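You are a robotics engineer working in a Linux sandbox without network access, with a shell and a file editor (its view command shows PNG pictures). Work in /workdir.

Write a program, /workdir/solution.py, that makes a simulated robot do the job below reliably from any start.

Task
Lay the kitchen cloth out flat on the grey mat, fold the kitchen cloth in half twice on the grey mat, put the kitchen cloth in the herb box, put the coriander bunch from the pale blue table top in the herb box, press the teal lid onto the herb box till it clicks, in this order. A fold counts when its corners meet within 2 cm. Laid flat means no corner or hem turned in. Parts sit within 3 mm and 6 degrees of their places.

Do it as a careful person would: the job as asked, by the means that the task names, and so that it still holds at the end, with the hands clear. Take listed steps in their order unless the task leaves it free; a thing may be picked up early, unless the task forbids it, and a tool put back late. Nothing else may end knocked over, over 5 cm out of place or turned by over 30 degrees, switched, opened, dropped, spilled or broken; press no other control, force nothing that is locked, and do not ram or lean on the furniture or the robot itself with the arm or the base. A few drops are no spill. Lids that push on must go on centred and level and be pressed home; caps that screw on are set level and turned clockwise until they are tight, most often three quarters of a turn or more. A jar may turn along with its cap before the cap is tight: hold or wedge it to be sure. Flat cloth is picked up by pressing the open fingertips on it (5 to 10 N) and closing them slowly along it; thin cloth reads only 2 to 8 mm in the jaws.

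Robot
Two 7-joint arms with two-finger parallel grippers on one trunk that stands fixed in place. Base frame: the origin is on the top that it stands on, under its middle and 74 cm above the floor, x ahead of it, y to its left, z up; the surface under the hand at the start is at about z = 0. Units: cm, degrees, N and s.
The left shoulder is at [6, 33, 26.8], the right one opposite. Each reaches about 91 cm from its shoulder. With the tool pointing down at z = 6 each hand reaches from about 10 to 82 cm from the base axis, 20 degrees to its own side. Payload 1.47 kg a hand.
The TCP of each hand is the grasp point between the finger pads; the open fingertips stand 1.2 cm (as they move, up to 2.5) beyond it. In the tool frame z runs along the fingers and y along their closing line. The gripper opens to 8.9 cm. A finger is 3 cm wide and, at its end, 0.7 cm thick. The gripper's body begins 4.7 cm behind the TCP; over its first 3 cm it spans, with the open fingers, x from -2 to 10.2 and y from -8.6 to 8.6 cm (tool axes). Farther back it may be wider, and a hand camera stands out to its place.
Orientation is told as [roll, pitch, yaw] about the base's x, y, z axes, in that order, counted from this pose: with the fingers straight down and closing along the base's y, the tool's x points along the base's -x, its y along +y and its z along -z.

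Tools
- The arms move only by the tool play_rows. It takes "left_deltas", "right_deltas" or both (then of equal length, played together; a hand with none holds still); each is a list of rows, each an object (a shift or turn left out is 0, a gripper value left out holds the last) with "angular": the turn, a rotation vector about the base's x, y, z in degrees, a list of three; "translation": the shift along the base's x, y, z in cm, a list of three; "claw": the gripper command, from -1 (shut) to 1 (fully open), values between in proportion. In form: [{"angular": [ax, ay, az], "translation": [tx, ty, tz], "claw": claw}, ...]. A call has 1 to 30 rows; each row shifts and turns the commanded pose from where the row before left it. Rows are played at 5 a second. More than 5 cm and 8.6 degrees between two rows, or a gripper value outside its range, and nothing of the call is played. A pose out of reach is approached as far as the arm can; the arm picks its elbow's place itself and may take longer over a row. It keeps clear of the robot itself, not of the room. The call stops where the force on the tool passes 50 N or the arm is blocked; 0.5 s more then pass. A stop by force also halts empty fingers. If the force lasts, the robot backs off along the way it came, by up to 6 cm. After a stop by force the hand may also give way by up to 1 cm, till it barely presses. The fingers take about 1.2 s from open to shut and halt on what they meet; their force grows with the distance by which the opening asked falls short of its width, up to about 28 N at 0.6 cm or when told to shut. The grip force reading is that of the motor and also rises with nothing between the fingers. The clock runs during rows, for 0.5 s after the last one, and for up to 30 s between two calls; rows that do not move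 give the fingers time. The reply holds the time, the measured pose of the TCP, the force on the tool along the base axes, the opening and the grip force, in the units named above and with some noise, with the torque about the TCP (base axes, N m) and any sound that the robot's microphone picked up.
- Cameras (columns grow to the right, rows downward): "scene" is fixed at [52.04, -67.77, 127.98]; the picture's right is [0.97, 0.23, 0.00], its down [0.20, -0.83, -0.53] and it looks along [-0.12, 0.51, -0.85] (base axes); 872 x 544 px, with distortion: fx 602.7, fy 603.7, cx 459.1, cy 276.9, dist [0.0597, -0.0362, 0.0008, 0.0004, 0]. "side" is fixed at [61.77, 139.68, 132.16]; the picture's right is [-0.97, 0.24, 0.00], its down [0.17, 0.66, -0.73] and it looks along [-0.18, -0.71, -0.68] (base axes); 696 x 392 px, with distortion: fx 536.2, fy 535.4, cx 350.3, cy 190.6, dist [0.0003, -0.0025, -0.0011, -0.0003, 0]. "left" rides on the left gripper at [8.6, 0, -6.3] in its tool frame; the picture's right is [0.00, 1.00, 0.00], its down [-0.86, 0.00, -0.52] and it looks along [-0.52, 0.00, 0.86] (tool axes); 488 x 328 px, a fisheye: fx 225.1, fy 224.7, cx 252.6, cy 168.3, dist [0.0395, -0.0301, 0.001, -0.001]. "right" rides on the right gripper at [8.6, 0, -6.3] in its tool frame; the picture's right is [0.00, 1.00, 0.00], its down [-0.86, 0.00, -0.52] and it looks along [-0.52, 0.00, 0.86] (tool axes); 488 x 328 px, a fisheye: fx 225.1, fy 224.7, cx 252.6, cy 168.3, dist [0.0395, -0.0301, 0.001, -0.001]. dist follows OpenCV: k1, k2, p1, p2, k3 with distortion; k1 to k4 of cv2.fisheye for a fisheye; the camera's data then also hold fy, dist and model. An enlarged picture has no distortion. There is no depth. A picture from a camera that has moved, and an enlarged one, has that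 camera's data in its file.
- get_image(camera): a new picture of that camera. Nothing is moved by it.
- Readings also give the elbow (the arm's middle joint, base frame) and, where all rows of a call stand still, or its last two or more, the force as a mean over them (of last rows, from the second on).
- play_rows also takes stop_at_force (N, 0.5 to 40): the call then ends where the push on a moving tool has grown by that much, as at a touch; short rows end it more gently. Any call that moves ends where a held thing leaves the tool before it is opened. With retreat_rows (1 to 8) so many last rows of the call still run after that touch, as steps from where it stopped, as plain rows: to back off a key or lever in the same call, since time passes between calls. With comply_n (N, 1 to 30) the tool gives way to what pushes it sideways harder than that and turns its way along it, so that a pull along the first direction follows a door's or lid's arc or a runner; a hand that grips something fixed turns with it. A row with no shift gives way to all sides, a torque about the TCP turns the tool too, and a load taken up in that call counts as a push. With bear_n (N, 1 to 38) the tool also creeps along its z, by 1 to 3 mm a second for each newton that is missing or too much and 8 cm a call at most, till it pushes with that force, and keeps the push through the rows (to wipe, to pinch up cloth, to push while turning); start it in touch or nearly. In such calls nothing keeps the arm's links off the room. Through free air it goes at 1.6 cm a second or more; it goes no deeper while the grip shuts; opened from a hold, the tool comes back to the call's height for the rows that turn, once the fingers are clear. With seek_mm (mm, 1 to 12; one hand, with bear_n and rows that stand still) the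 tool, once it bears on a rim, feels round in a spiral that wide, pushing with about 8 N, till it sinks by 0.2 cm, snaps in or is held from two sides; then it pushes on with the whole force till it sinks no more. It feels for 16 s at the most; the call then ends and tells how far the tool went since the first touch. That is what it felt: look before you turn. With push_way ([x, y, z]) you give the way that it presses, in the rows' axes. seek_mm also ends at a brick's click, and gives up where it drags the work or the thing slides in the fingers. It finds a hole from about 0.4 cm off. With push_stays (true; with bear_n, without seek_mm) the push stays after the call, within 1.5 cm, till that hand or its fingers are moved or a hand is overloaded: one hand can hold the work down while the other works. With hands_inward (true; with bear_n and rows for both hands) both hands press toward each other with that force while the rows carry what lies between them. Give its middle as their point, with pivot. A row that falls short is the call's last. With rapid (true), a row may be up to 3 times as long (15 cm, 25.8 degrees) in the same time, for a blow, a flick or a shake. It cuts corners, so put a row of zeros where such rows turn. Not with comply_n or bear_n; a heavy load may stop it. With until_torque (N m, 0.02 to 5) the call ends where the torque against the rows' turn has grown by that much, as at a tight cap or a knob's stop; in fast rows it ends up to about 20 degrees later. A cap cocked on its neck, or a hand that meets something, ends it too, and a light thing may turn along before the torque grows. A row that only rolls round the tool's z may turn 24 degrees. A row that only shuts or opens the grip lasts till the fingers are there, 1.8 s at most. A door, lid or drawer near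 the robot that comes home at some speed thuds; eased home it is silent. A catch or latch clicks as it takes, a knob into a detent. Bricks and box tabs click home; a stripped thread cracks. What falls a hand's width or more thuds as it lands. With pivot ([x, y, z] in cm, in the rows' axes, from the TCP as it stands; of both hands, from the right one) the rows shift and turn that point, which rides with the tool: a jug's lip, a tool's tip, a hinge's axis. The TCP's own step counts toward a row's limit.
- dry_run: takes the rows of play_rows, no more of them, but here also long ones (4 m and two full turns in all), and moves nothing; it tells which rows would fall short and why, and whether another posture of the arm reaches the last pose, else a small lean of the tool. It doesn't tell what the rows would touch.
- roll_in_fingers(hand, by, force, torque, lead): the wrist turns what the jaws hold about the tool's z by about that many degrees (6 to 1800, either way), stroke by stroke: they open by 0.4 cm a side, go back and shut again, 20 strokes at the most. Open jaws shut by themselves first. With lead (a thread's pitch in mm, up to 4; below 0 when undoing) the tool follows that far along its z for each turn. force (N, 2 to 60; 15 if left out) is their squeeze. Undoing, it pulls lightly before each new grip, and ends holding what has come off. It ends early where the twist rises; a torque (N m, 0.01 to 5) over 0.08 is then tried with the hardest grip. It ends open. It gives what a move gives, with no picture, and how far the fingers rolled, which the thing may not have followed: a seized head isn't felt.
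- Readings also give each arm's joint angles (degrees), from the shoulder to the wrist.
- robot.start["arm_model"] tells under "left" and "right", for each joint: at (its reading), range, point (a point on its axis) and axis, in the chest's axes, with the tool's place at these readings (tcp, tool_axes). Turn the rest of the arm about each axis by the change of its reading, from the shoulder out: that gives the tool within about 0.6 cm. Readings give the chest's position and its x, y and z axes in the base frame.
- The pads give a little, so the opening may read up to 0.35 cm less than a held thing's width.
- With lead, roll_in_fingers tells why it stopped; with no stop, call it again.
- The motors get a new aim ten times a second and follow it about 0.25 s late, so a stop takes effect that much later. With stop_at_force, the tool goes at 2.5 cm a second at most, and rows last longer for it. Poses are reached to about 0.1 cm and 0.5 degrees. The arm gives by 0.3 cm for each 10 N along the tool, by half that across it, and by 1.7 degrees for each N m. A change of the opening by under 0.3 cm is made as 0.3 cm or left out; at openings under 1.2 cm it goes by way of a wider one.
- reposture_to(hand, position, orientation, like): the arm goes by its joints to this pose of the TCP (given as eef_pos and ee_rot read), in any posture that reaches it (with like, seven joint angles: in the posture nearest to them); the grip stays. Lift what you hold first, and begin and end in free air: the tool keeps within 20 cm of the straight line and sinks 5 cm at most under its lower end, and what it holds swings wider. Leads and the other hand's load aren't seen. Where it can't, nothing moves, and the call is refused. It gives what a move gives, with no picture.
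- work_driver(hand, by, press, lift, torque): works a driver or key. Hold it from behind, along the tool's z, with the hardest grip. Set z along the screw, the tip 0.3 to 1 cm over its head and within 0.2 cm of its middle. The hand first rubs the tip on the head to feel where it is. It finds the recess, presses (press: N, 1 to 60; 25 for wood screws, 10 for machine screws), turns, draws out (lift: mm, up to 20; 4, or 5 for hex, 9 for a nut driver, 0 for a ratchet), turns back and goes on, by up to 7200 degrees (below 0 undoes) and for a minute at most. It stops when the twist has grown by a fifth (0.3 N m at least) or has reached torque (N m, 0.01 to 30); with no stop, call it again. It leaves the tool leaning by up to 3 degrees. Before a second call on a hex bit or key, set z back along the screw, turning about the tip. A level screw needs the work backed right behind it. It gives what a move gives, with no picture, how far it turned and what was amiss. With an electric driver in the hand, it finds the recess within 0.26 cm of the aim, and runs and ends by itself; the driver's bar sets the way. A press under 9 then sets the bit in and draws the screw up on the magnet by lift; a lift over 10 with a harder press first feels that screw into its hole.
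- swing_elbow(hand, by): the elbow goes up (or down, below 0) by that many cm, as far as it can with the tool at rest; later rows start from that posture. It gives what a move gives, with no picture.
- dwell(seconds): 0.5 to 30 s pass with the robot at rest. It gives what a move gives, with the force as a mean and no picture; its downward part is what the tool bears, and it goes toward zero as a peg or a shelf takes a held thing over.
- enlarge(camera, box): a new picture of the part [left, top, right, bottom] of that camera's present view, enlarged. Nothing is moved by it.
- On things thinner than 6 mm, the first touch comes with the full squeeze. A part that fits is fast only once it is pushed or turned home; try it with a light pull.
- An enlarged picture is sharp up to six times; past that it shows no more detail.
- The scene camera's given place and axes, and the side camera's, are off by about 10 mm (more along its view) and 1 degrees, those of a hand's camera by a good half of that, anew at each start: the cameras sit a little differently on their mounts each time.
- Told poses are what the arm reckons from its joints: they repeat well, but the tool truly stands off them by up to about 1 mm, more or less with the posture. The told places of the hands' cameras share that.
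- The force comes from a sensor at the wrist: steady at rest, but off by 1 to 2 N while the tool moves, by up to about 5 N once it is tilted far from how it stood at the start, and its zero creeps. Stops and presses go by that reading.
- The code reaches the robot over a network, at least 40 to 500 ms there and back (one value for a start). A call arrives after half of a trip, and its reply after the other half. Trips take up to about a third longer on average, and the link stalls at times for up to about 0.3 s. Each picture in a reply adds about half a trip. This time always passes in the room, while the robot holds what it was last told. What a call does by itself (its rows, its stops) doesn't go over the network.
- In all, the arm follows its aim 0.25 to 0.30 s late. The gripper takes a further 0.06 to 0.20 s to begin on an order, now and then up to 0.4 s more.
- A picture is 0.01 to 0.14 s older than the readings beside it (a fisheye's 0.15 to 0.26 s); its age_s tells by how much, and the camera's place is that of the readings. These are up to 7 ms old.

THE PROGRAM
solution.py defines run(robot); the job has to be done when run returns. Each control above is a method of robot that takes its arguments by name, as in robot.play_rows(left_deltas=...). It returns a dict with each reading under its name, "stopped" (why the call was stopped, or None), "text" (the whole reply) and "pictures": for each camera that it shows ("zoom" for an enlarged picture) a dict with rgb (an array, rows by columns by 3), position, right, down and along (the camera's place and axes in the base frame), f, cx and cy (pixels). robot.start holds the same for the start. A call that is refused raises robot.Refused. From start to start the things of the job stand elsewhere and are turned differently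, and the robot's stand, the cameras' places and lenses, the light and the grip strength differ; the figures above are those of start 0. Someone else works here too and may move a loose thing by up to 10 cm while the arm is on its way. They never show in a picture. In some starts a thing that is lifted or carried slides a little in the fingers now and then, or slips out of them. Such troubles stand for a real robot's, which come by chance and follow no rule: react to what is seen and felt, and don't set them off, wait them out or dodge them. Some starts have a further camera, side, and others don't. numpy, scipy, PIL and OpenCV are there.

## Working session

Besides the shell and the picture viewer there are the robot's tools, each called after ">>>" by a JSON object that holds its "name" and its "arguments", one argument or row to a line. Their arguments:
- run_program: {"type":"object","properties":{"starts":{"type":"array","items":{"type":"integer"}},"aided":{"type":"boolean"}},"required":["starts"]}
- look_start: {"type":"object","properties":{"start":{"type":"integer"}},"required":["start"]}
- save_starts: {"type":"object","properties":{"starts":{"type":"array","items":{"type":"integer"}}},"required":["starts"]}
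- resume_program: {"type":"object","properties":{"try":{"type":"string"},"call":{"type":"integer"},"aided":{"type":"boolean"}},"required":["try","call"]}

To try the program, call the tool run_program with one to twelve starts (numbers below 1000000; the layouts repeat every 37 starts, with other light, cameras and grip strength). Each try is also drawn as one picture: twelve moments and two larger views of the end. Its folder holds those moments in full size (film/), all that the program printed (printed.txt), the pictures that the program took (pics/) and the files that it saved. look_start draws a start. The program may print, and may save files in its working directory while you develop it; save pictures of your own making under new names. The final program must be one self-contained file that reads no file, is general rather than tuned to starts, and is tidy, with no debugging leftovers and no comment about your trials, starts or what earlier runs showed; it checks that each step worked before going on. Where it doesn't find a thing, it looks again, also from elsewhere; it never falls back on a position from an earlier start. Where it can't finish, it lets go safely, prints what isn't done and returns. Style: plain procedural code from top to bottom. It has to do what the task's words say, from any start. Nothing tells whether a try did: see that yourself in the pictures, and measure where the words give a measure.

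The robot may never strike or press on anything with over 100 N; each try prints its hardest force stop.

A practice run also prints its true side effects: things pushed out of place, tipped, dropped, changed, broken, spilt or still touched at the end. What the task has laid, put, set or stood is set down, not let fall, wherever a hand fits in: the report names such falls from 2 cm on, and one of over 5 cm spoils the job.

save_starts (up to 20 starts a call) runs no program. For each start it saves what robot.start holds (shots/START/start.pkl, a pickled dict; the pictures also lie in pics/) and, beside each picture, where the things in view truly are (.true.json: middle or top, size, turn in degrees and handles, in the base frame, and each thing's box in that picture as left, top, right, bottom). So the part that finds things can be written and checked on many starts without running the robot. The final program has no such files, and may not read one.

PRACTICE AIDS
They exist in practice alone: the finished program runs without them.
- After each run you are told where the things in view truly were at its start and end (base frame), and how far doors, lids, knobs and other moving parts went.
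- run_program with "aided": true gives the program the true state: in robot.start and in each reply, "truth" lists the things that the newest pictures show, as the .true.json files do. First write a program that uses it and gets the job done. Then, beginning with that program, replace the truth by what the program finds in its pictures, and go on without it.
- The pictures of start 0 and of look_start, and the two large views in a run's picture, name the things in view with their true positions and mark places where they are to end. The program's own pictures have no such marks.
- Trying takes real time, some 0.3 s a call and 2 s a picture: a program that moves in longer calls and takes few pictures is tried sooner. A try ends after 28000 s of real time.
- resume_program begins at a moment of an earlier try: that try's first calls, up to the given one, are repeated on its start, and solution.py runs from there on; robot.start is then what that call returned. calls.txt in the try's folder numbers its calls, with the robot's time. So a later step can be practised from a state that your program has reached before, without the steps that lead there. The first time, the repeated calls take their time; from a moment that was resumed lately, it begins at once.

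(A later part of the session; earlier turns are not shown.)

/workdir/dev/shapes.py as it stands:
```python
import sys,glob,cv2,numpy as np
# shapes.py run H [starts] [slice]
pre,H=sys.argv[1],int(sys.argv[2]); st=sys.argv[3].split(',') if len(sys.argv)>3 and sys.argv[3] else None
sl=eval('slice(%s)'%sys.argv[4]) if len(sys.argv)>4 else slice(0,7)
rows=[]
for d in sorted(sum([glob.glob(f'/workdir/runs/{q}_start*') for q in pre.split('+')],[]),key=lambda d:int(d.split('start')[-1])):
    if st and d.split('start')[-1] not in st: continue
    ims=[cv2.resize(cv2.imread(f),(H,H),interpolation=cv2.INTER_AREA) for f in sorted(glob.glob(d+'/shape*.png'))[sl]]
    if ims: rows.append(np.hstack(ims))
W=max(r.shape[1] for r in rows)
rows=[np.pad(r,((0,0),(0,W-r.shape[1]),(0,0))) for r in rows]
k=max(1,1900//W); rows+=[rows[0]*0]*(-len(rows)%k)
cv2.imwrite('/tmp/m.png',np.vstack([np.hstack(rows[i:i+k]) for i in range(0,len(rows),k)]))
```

View /tmp/m.png

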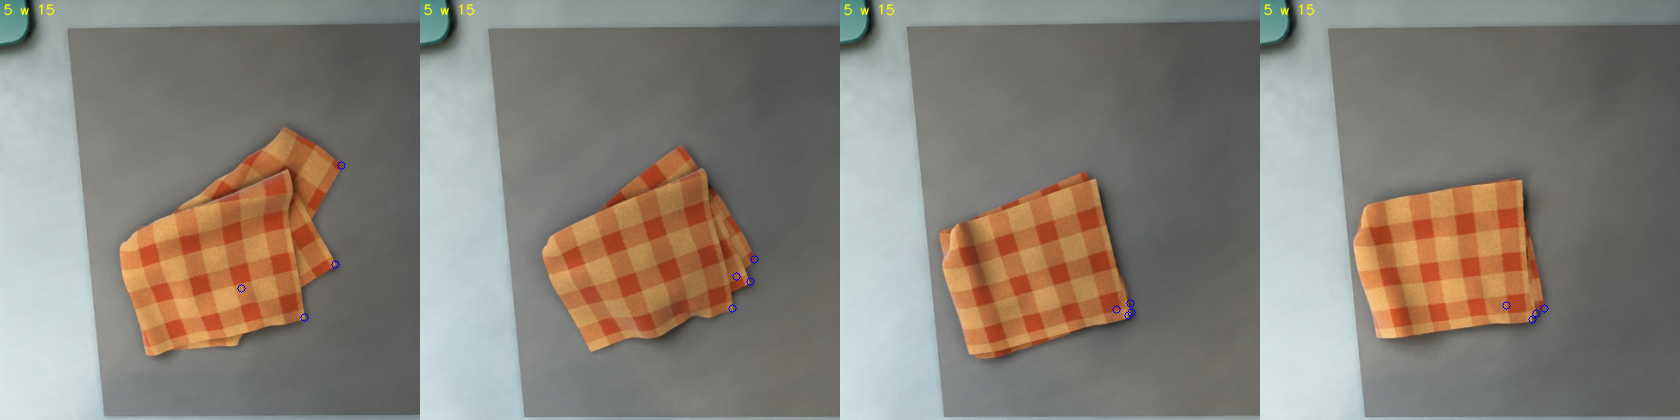

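```bash
cd /workdir; cat dev/tipeval.py dev/tipshow.py; python dev/tipeval.py 099 2>&1 | tail -70; for s in 0 1 2 3 4 5 6 15 16 19 22 28; do echo "$s: $(cat runs/099_start$s/printed.txt | cut -c1-520)"; done
```

```text
import sys; sys.path.insert(0,'/workdir/dev')
from drive import *
import glob
from multiprocessing import Pool
s=pickle.load(open('/workdir/shots/0/start.pkl','rb')); now.update(reading=s,model=s['arm_model'])
def one(d):
    out=[]
    if not os.path.exists(d+'/pics.pkl'): return out
    L=[e for e in load(d) if e['tag'].startswith('hang') and e['pic'].get('model')=='fisheye' and e['truth'] and abs(e['reading'][e['camera']+'_ee_rot'][1])>70]
    now['mat']=pickle.load(open('/workdir/dev/cal/%s.pkl'%d.split('start')[-1],'rb'))['mat']
    for i in range(0,len(L)-2,3):
        E=L[i:i+3]; t=E[0]['camera']; now['camera_error']=E[0]['err']
        xs=[e['reading'][other(t)+'_eef_pos'][0] for e in E]; sh=tuple(np.round(np.array(xs)-xs[1]))
        c=truth('kitchen cloth',E[1]['truth'])
        if not c: continue
        c=np.array(c['own_corners']); k=c[:,2].argmin()
        r=lowest_tip([corrected(dict(e['pic'],hand=t)) for e in E],sh,np.r_[hang_place(),0],np.array([axes_of(watch_pose(t))[:,1],[0,0,1]]))
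        top=np.linalg.norm(c-E[1]['reading'][other(t)+'_eef_pos'],axis=1).min()
        out.append((d,E[1]['n'],top<5,None if r is None else (round(np.linalg.norm(c[k]-r[0]),1),round(np.linalg.norm(c-r[0],axis=1).min(),1),round(r[0][2]-c[k,2],1))))
    return out
R=sum(Pool(8).map(one,sorted(sum([glob.glob('/workdir/runs/%s_start*'%k) for k in sys.argv[1].split('+')],[]))),[])
for corner in (True,False):
    Q=[r for r in R if r[2]==corner]; print('from corner' if corner else 'other',len(Q),'good',sum(1 for r in Q if r[3] and r[3][0]<2.5))
    print(' '.join('%s:%d%s'%(r[0][14:17]+'/'+r[0].split('start')[-1],r[1],r[3] and list(map(float,r[3]))) for r in Q if not(r[3] and r[3][0]<2.5)))
import sys; sys.path.insert(0,'/workdir/dev')
from drive import *
s=pickle.load(open('/workdir/shots/0/start.pkl','rb')); now.update(reading=s,model=s['arm_model'])
ims=[]
for a in sys.argv[1:]:
    run,rest_=a.split('/'); st,n=rest_.split(':'); d='/workdir/runs/%s_start%s'%(run,st); L=load(d); i=[e['n'] for e in L].index(int(n)); E=L[i-1:i+2]
    now['mat']=pickle.load(open('/workdir/dev/cal/%s.pkl'%st,'rb'))['mat']; t=E[0]['camera']; now['camera_error']=E[0]['err']
    o,ax=np.r_[hang_place(),0],np.array([axes_of(watch_pose(t))[:,1],[0,0,1]])
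    P=[corrected(dict(e['pic'],hand=t)) for e in E]; V=[plane_view(p,[0,30],26,.12,o,ax) for p in P]
    keep=[]; f=cloth.find_tips
    def g(v,m,ol): keep.append(ol); return f(v,m,ol)
    cloth.find_tips=g
    for k,(v,e) in enumerate(zip(V,E)):
        keep.clear(); T=cloth.hanging_tips(V,k); im=np.clip(v['rgb'],0,255).astype(np.uint8)[:,:,::-1].copy(); im[~v['seen']]//=3
        px=lambda p:tuple(int(x) for x in ((np.array(p)-v['xy'][0,0])/.12)[::-1])
        if keep: cv2.polylines(im,[np.array([px(p) for p in keep[0]])],True,(0,255,0),1)
        for q in T: cv2.circle(im,px(q['at']),4,(255,0,255),2)
        c=truth('kitchen cloth',e['truth'])
        if c:
            for q in np.array(c['own_corners']):
                c0=v['picture']['position']; nrm=np.cross(*ax); w=c0+(q-c0)*((o-c0)@nrm)/((q-c0)@nrm); cv2.circle(im,px((w-o)@ax.T),6,(255,0,0),1)
            if k==1: print(a,[r1(np.array(truth('kitchen cloth',x['truth'])['own_corners'])[np.array(c['own_corners'])[:,2].argmin()]-x['reading'][other(t)+'_eef_pos']) for x in E if truth('kitchen cloth',x['truth'])])
        im=np.ascontiguousarray(np.rot90(im))[130:]; cv2.putText(im,a,(3,14),0,.5,(0,255,255),1); ims.append(im)
    cloth.find_tips=f
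sheet(ims,6,H=220)
from corner 41 good 23
099/1:107[4.6, 4.6, 1.8] 099/16:80[2.6, 2.6, 1.6] 099/16:121[7.8, 7.8, 4.5] 099/19:29[7.4, 7.4, 4.5] 099/19:60None 099/2:54[9.1, 6.4, -3.3] 099/2:69[7.9, 7.9, -2.1] 099/22:30[3.9, 3.9, 1.1] 099/28:29[5.1, 5.1, 2.2] 099/28:67None 099/28:76[16.5, 1.4, 9.6] 099/28:92None 099/28:101[16.5, 7.1, 10.2] 099/3:45None 099/3:54[7.5, 7.5, 3.7] 099/3:89[3.2, 3.2, 2.0] 099/4:29[7.9, 0.5, 3.7] 099/4:90[11.4, 11.4, -6.1]
other 14 good 11
099/1:123[13.6, 8.1, 5.7] 099/2:29None 099/28:118[14.0, 8.1, 6.9]
0: [0.24] p 0.68 t0 e1 r29/0.29 t2 e1 l36/0.25 apexl u0.99 y5 layl-1 c0.2 p 1.16 gap28.1 [0.84] laylr+1 c0.0 p 0.32 0.32 gap20.8 [0.93] laylr-1 c0.0 p 0.29 0.25 gap21.7 [0.96] pull0 40.1/41.6 g1.7 [0.97] pull1 42.0/39.9 g1.3 [0.98] pull0 41.4/41.2 g1.2 TROUBLE(stopped in row 2 (right hand): the held thing left the tool;) [0.98] pull1 41.9/40.5 g1.3 CAP t 299.5 calls 135
1: [0.25] p 0.9 t0 e1 r30/0.23 t2 e1 l37/0.16 apexl u0.96 y3 layl-1 c0.3 p 0.39 gap27.6 [0.85] laylr+1 c0.0 p 0.35 0.27 gap21.3 [0.93] pull0 40.3/41.4 g4.9 [0.96] p 0.27 t2 e4 r36/0.20 t1 e8 l30/0.20 CAP t 296.3 calls 135
2: [0.27] p 0.77 notip t0 e1 r28/0.19 t2 e7 l30/0.00 t3 e8 l29/0.35 t0 e0 r24/0.19 t2 e1 l39/0.19 apexl u0.96 y-3 t2 e1 l40/0.16 apexr u0.95 y-3 layr-1 c0.5 CAP t 299.6 calls 135
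3: [0.27] p 0.99 t0 e1 r30/0.23 notip t2 e7 l33/0.00 t2 e1 l36/0.29 apexl u0.98 y-6 t2 e3 l35/0.23 apexr u0.97 y-7 layr-1 c0.2 p 0.29 gap28.2 [0.74] laylr+1 c0.0 p 0.29 1.07 gap23.0 [0.98] pull1 41.8/40.5 g0.8 CAP t 326.3 calls 135
4: [0.32] p 0.68 t1 e1 r31/0.00 t0 e1 r34/0.36 t2 e1 l30/0.00 t2 e2 l30/0.00 t2 e11 l35/0.00 TROUBLE(the cloth does not come to hang from one corner) [0.24] p 0.68 t0 e1 r21/0.24 CAP t 296.4 calls 135
5: [0.26] p 0.3 t0 e0 r28/0.18 t2 e1 l37/0.15 apexl u0.96 y-5 t2 e0 l37/0.15 apexr u0.96 y-5 layr-1 c0.2 p 0.44 gap28.3 [0.84] laylr+1 c0.0 p 0.33 0.3 gap21.0 [0.97] pull1 41.8/40.4 g0.8 TROUBLE(stopped in row 2 (right hand): the held thing left the tool;) [1.0] FLAT@122 [41.6, 41.2] [41.7, 40.8] lean3 p 0.37 0.55 [0.53] STRIP@133 [[-0.1, 0.8, -0.2], [0.0, 0.8, -0.5]] [26.1, 16.4] lean15 p 0.59 0.67 [0.37] Q@144 spread 17.2 17.2 [22.0, 15.1] 3.4 p 0.18 BOX spread 23.1 23.1 8.1 [0.0, 0.0] t 404.5 calls 158
6: [0.25] p 0.36 t0 e2 r27/0.15 t2 e1 l35/0.27 apexl u0.97 y-4 t2 e1 l34/0.24 apexr u0.97 y-3 layr-1 c0.6 p 0.44 gap27.1 [0.78] laylr+1 c0.0 p 0.27 0.65 gap21.4 [0.93] laylr-1 c0.6 p 0.27 0.44 gap20.9 [0.98] pull1 41.0/41.1 g1.2 TROUBLE(stopped in row 2 (left hand): the held thing left the tool; ) CAP t 284.1 calls 135
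15: [0.27] p 0.56 t0 e1 r26/0.29 t2 e1 l35/0.23 apexl u0.93 y-6 t2 e0 l36/0.16 apexr u0.97 y-5 layr-1 c1.2 p 1.0 gap29.3 [0.87] pull1 39.0/39.2 g1.6 [0.93] pull0 40.2/40.6 g0.8 [0.98] pull1 41.9/40.0 g0.5 [0.99] FLAT@119 [41.5, 41.0] [41.4, 41.1] lean24 EXC Trouble('the cloth is not in the fingers') t 281.2 calls 123
16: [0.25] p 0.92 t0 e1 r29/0.00 t0 e2 r28/0.24 t2 e1 l36/0.15 apexl u0.97 y-7 t2 e3 l35/0.20 apexr u0.97 y-7 layr-1 c0.8 p 0.48 gap28.2 [0.82] p 0.24 t2 e8 r34/0.00 CAP t 321.0 calls 135
19: [0.3] p 0.65 t3 e7 r23/0.00 t3 e1 r26/0.19 notip t1 e1 l36/0.15 apexl u0.98 y3 layl-1 c0.2 p 0.78 gap28.0 [0.97] pull0 40.3/41.8 g0.7 TROUBLE(stopped in row 2 (left hand): the held thing left the tool; ) [0.99] FLAT@112 [41.4, 41.2] [41.6, 40.9] lean0 p 0.25 0.28 [0.51] STRIP@123 [[0.0, -0.4, 0.2], [0.3, -0.9, 0.7]] [25.8, 16.4] lean12 EXC Trouble("the arms are in each other's way") t 282.0 calls 123
22: [0.26] p 0.92 t3 e3 r33/0.21 t1 e1 l33/0.21 apexl none t1 e0 l33/0.21 t3 e2 r35/0.00 t3 e2 r37/0.21 apexl u0.90 y-9 t1 e1 l34/0.27 apexr u0.96 y-9 layr-1 c1.3 CAP t 301.9 calls 135
28: [0.25] p 0.72 t3 e5 r26/0.16 t0 e1 l38/0.20 apexl none notip t1 e1 l29/0.20 notip t2 e7 r25/0.16 t3 e8 l25/0.32 CAP t 323.1 calls 135
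```

```bash
cd /workdir; python dev/tipshow.py 099/16:121 099/19:29 099/19:60 099/2:54 099/2:69 099/28:67 099/3:45 099/3:54 099/4:90 099/1:107 099/28:29 099/28:92
```

```text
099/16:121 [[5.6, 5.0, -37.9], [5.9, 4.7, -37.9], [6.0, 4.7, -37.8]]
099/19:29 [[-4.0, 2.4, -27.0], [-4.1, 2.4, -27.0], [-4.1, 2.4, -27.0]]
099/19:60 [[-5.3, 5.2, -35.2], [-5.1, 6.1, -35.2], [-4.8, 6.1, -35.2]]
099/2:54 [[0.1, 0.7, -24.7], [0.4, 0.5, -24.8], [0.7, 0.7, -24.8]]
099/2:69 [[1.7, -0.9, -26.1], [1.6, -1.0, -26.0], [2.0, -1.1, -26.1]]
099/28:67 [[6.8, 6.1, -37.6], [6.9, 6.2, -37.6], [6.6, 6.1, -37.6]]
099/3:45 [[-4.6, 5.4, -34.9], [-4.9, 5.2, -34.9], [-5.0, 5.0, -34.9]]
099/3:54 [[-4.6, 5.1, -35.0], [-4.6, 5.0, -35.0], [-4.6, 5.3, -35.0]]
099/4:90 [[-4.9, 5.6, -29.1], [-4.7, 5.4, -29.1], [-4.9, 5.6, -29.1]]
099/1:107 [[-5.3, 5.7, -37.4], [-5.4, 5.8, -37.3], [-5.3, 5.6, -37.3]]
099/28:29 [[-2.7, 3.8, -27.7], [-2.6, 3.9, -27.7], [-2.7, 3.9, -27.8]]
099/28:92 [[-2.2, 2.1, -32.6], [-2.0, 2.0, -32.6], [-2.1, 1.7, -32.6]]
```

View /tmp/m.png

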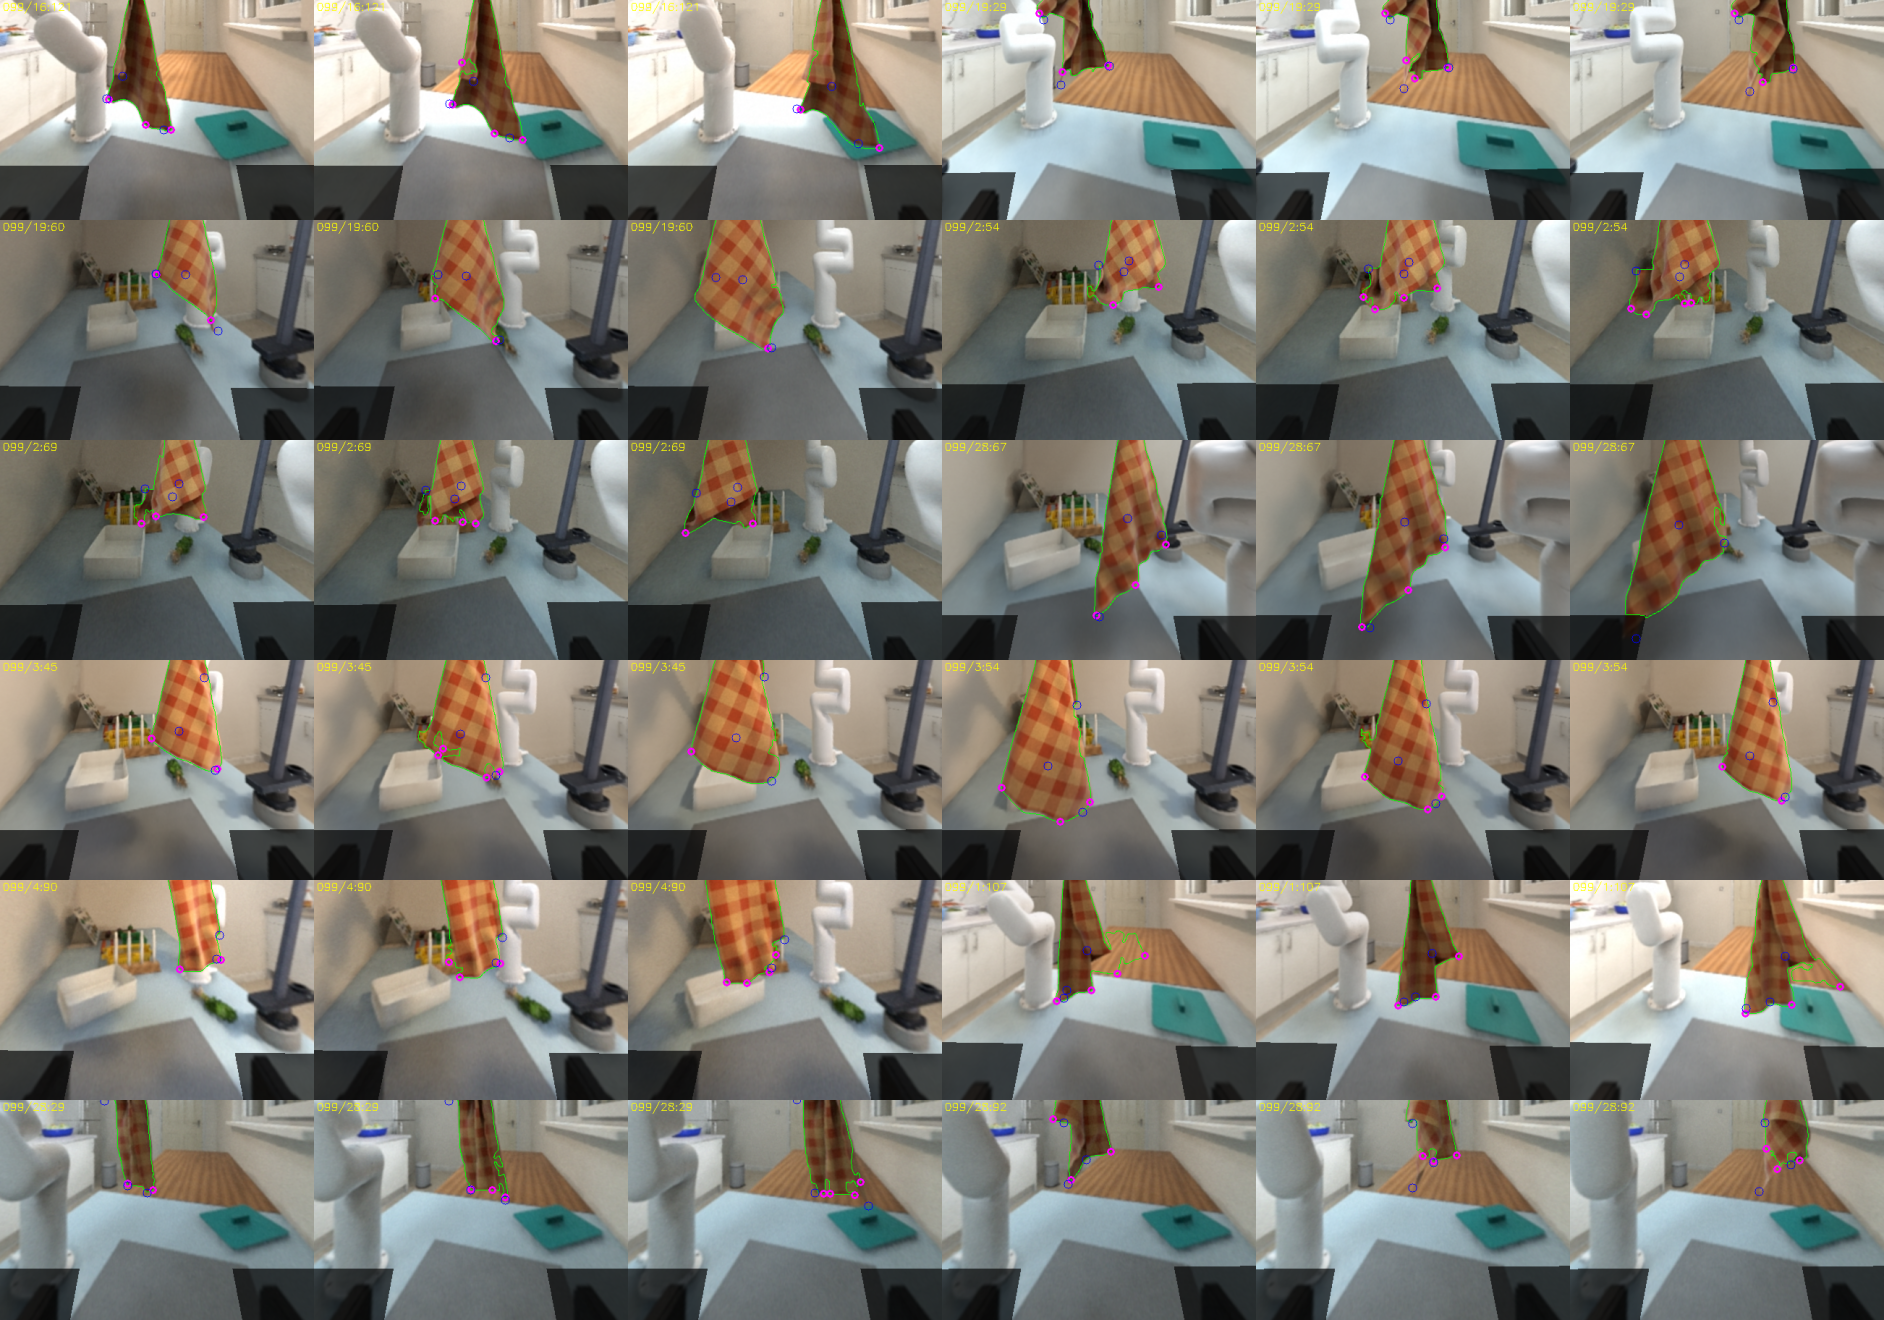

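```bash
cd /workdir; python dev/shapes.py 099 300 0,1,6,16 1,7; grep SEEN runs/099_start1/log.txt runs/099_start16/log.txt runs/099_start0/log.txt | cut -c1-230
```

```text
runs/099_start1/log.txt:SEEN 1 area 202 [16.8, 13.9] gaps [0.8, 1.2, 5.9, 0.1] diag [21.9, 21.8] [20.2, 42.7] 4.5 (0.25, 7.3, [[19.0, 33.5, 0.1], [29.5, 37.1, 1.5], [22.2, 51.3, 1.1], [11.4, 42.3, 0.1]])
runs/099_start1/log.txt:SEEN 2 area 703 [31.5, 22.2] gaps [1.1, 0.8, 0.5, 0.8] diag [37.0, 39.9] [38.0, 10.1] 88.5 (0.85, 2.9, [[26.6, -7.5, 1.9], [49.0, -5.3, 0.4], [48.0, 27.0, 0.5], [30.6, 22.9, 0.5]])
runs/099_start1/log.txt:SEEN 3 area 791 [32.1, 25.2] gaps [1.5, 0.4, 4.9, 0.7] diag [40.3, 41.4] [39.9, 8.0] 87.8 (0.93, 1.6, [[26.8, -7.7, 0.4], [46.1, -1.7, 0.5], [52.6, 23.3, 0.9], [29.2, 22.4, 0.4]])
runs/099_start1/log.txt:SEEN 4 area 813 [32.5, 25.5] gaps [1.3, 0.3, 4.9, 0.5] diag [41.3, 41.4] [40.0, 8.1] 88.6 (0.96, 1.3, [[26.9, -7.7, 0.4], [46.3, -1.7, 0.5], [52.5, 23.5, 1.2], [28.8, 23.0, 0.4]])
runs/099_start16/log.txt:SEEN 1 area 211 [15.6, 18.3] gaps [2.9, 0.0, 8.8, 0.2] diag [28.5, 18.5] [24.9, 46.3] 154.0 (0.25, 7.1, [[23.9, 36.9, 0.3], [31.3, 41.9, 0.1], [23.3, 55.9, 0.1], [15.0, 42.9, 0.1]])
runs/099_start16/log.txt:SEEN 2 area 687 [31.9, 21.4] gaps [0.1, 1.8, 0.8, 1.6] diag [37.9, 38.9] [31.5, 11.1] 86.8 (0.82, 4.8, [[42.2, -5.3, 0.4], [18.5, -1.9, 0.9], [24.3, 29.1, 0.4], [39.8, 25.8, 0.4]])
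runs/099_start0/log.txt:SEEN 1 area 198 [15.7, 14.6] gaps [0.4, 0.5, 4.7, 0.4] diag [22.2, 20.6] [20.4, 42.1] 7.4 (0.24, 6.4, [[18.7, 34.4, 0.1], [26.0, 35.6, 0.1], [20.3, 49.4, 0.1], [11.0, 45.9, 0.1]])
runs/099_start0/log.txt:SEEN 2 area 703 [31.3, 22.6] gaps [0.0, 0.3, 0.6, 1.6] diag [37.0, 40.1] [38.2, 10.0] 88.7 (0.84, 2.7, [[25.9, -7.7, 2.7], [48.7, -5.6, 0.4], [48.4, 26.6, 0.5], [30.1, 22.3, 0.5]])
runs/099_start0/log.txt:SEEN 3 area 785 [32.2, 25.2] gaps [0.6, 0.0, 5.6, 0.1] diag [40.1, 41.5] [40.0, 7.8] 90.2 (0.93, 1.6, [[27.4, -8.7, 0.7], [45.5, -1.0, 0.4], [52.6, 24.6, 0.6], [27.4, 22.5, 0.4]])
runs/099_start0/log.txt:SEEN 4 area 806 [32.4, 24.9] gaps [1.0, 0.0, 1.7, 0.2] diag [40.1, 41.6] [37.0, 8.7] 91.2 (0.96, 1.8, [[24.7, -8.2, 0.7], [48.1, -4.8, 0.4], [49.1, 25.3, 0.6], [24.5, 23.0, 0.8]])
runs/099_start0/log.txt:SEEN 5 area 815 [32.5, 24.9] gaps [0.6, 0.1, 1.3, 0.0] diag [42.0, 39.9] [36.5, 9.2] 94.2 (0.97, 1.1, [[24.7, -7.2, 0.7], [48.8, -5.1, 0.4], [48.4, 25.5, 0.7], [22.9, 24.2, 1.0]])
runs/099_start0/log.txt:SEEN 6 area 832 [32.6, 25.3] gaps [0.4, 0.1, 1.2, 0.0] diag [41.4, 41.2] [36.6, 9.3] 92.7 (0.98, 1.0, [[24.6, -7.7, 0.6], [48.8, -5.0, 0.4], [48.8, 25.8, 0.7], [23.3, 24.3, 1.0]])
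runs/099_start0/log.txt:SEEN 7 area 826 [32.6, 25.2] gaps [0.5, 0.1, 1.3, 0.1] diag [41.9, 40.5] [37.0, 8.9] 94.0 (0.98, 1.1, [[25.4, -7.8, 0.6], [49.5, -5.4, 0.4], [49.0, 25.3, 0.6], [23.5, 23.9, 1.0]])
```

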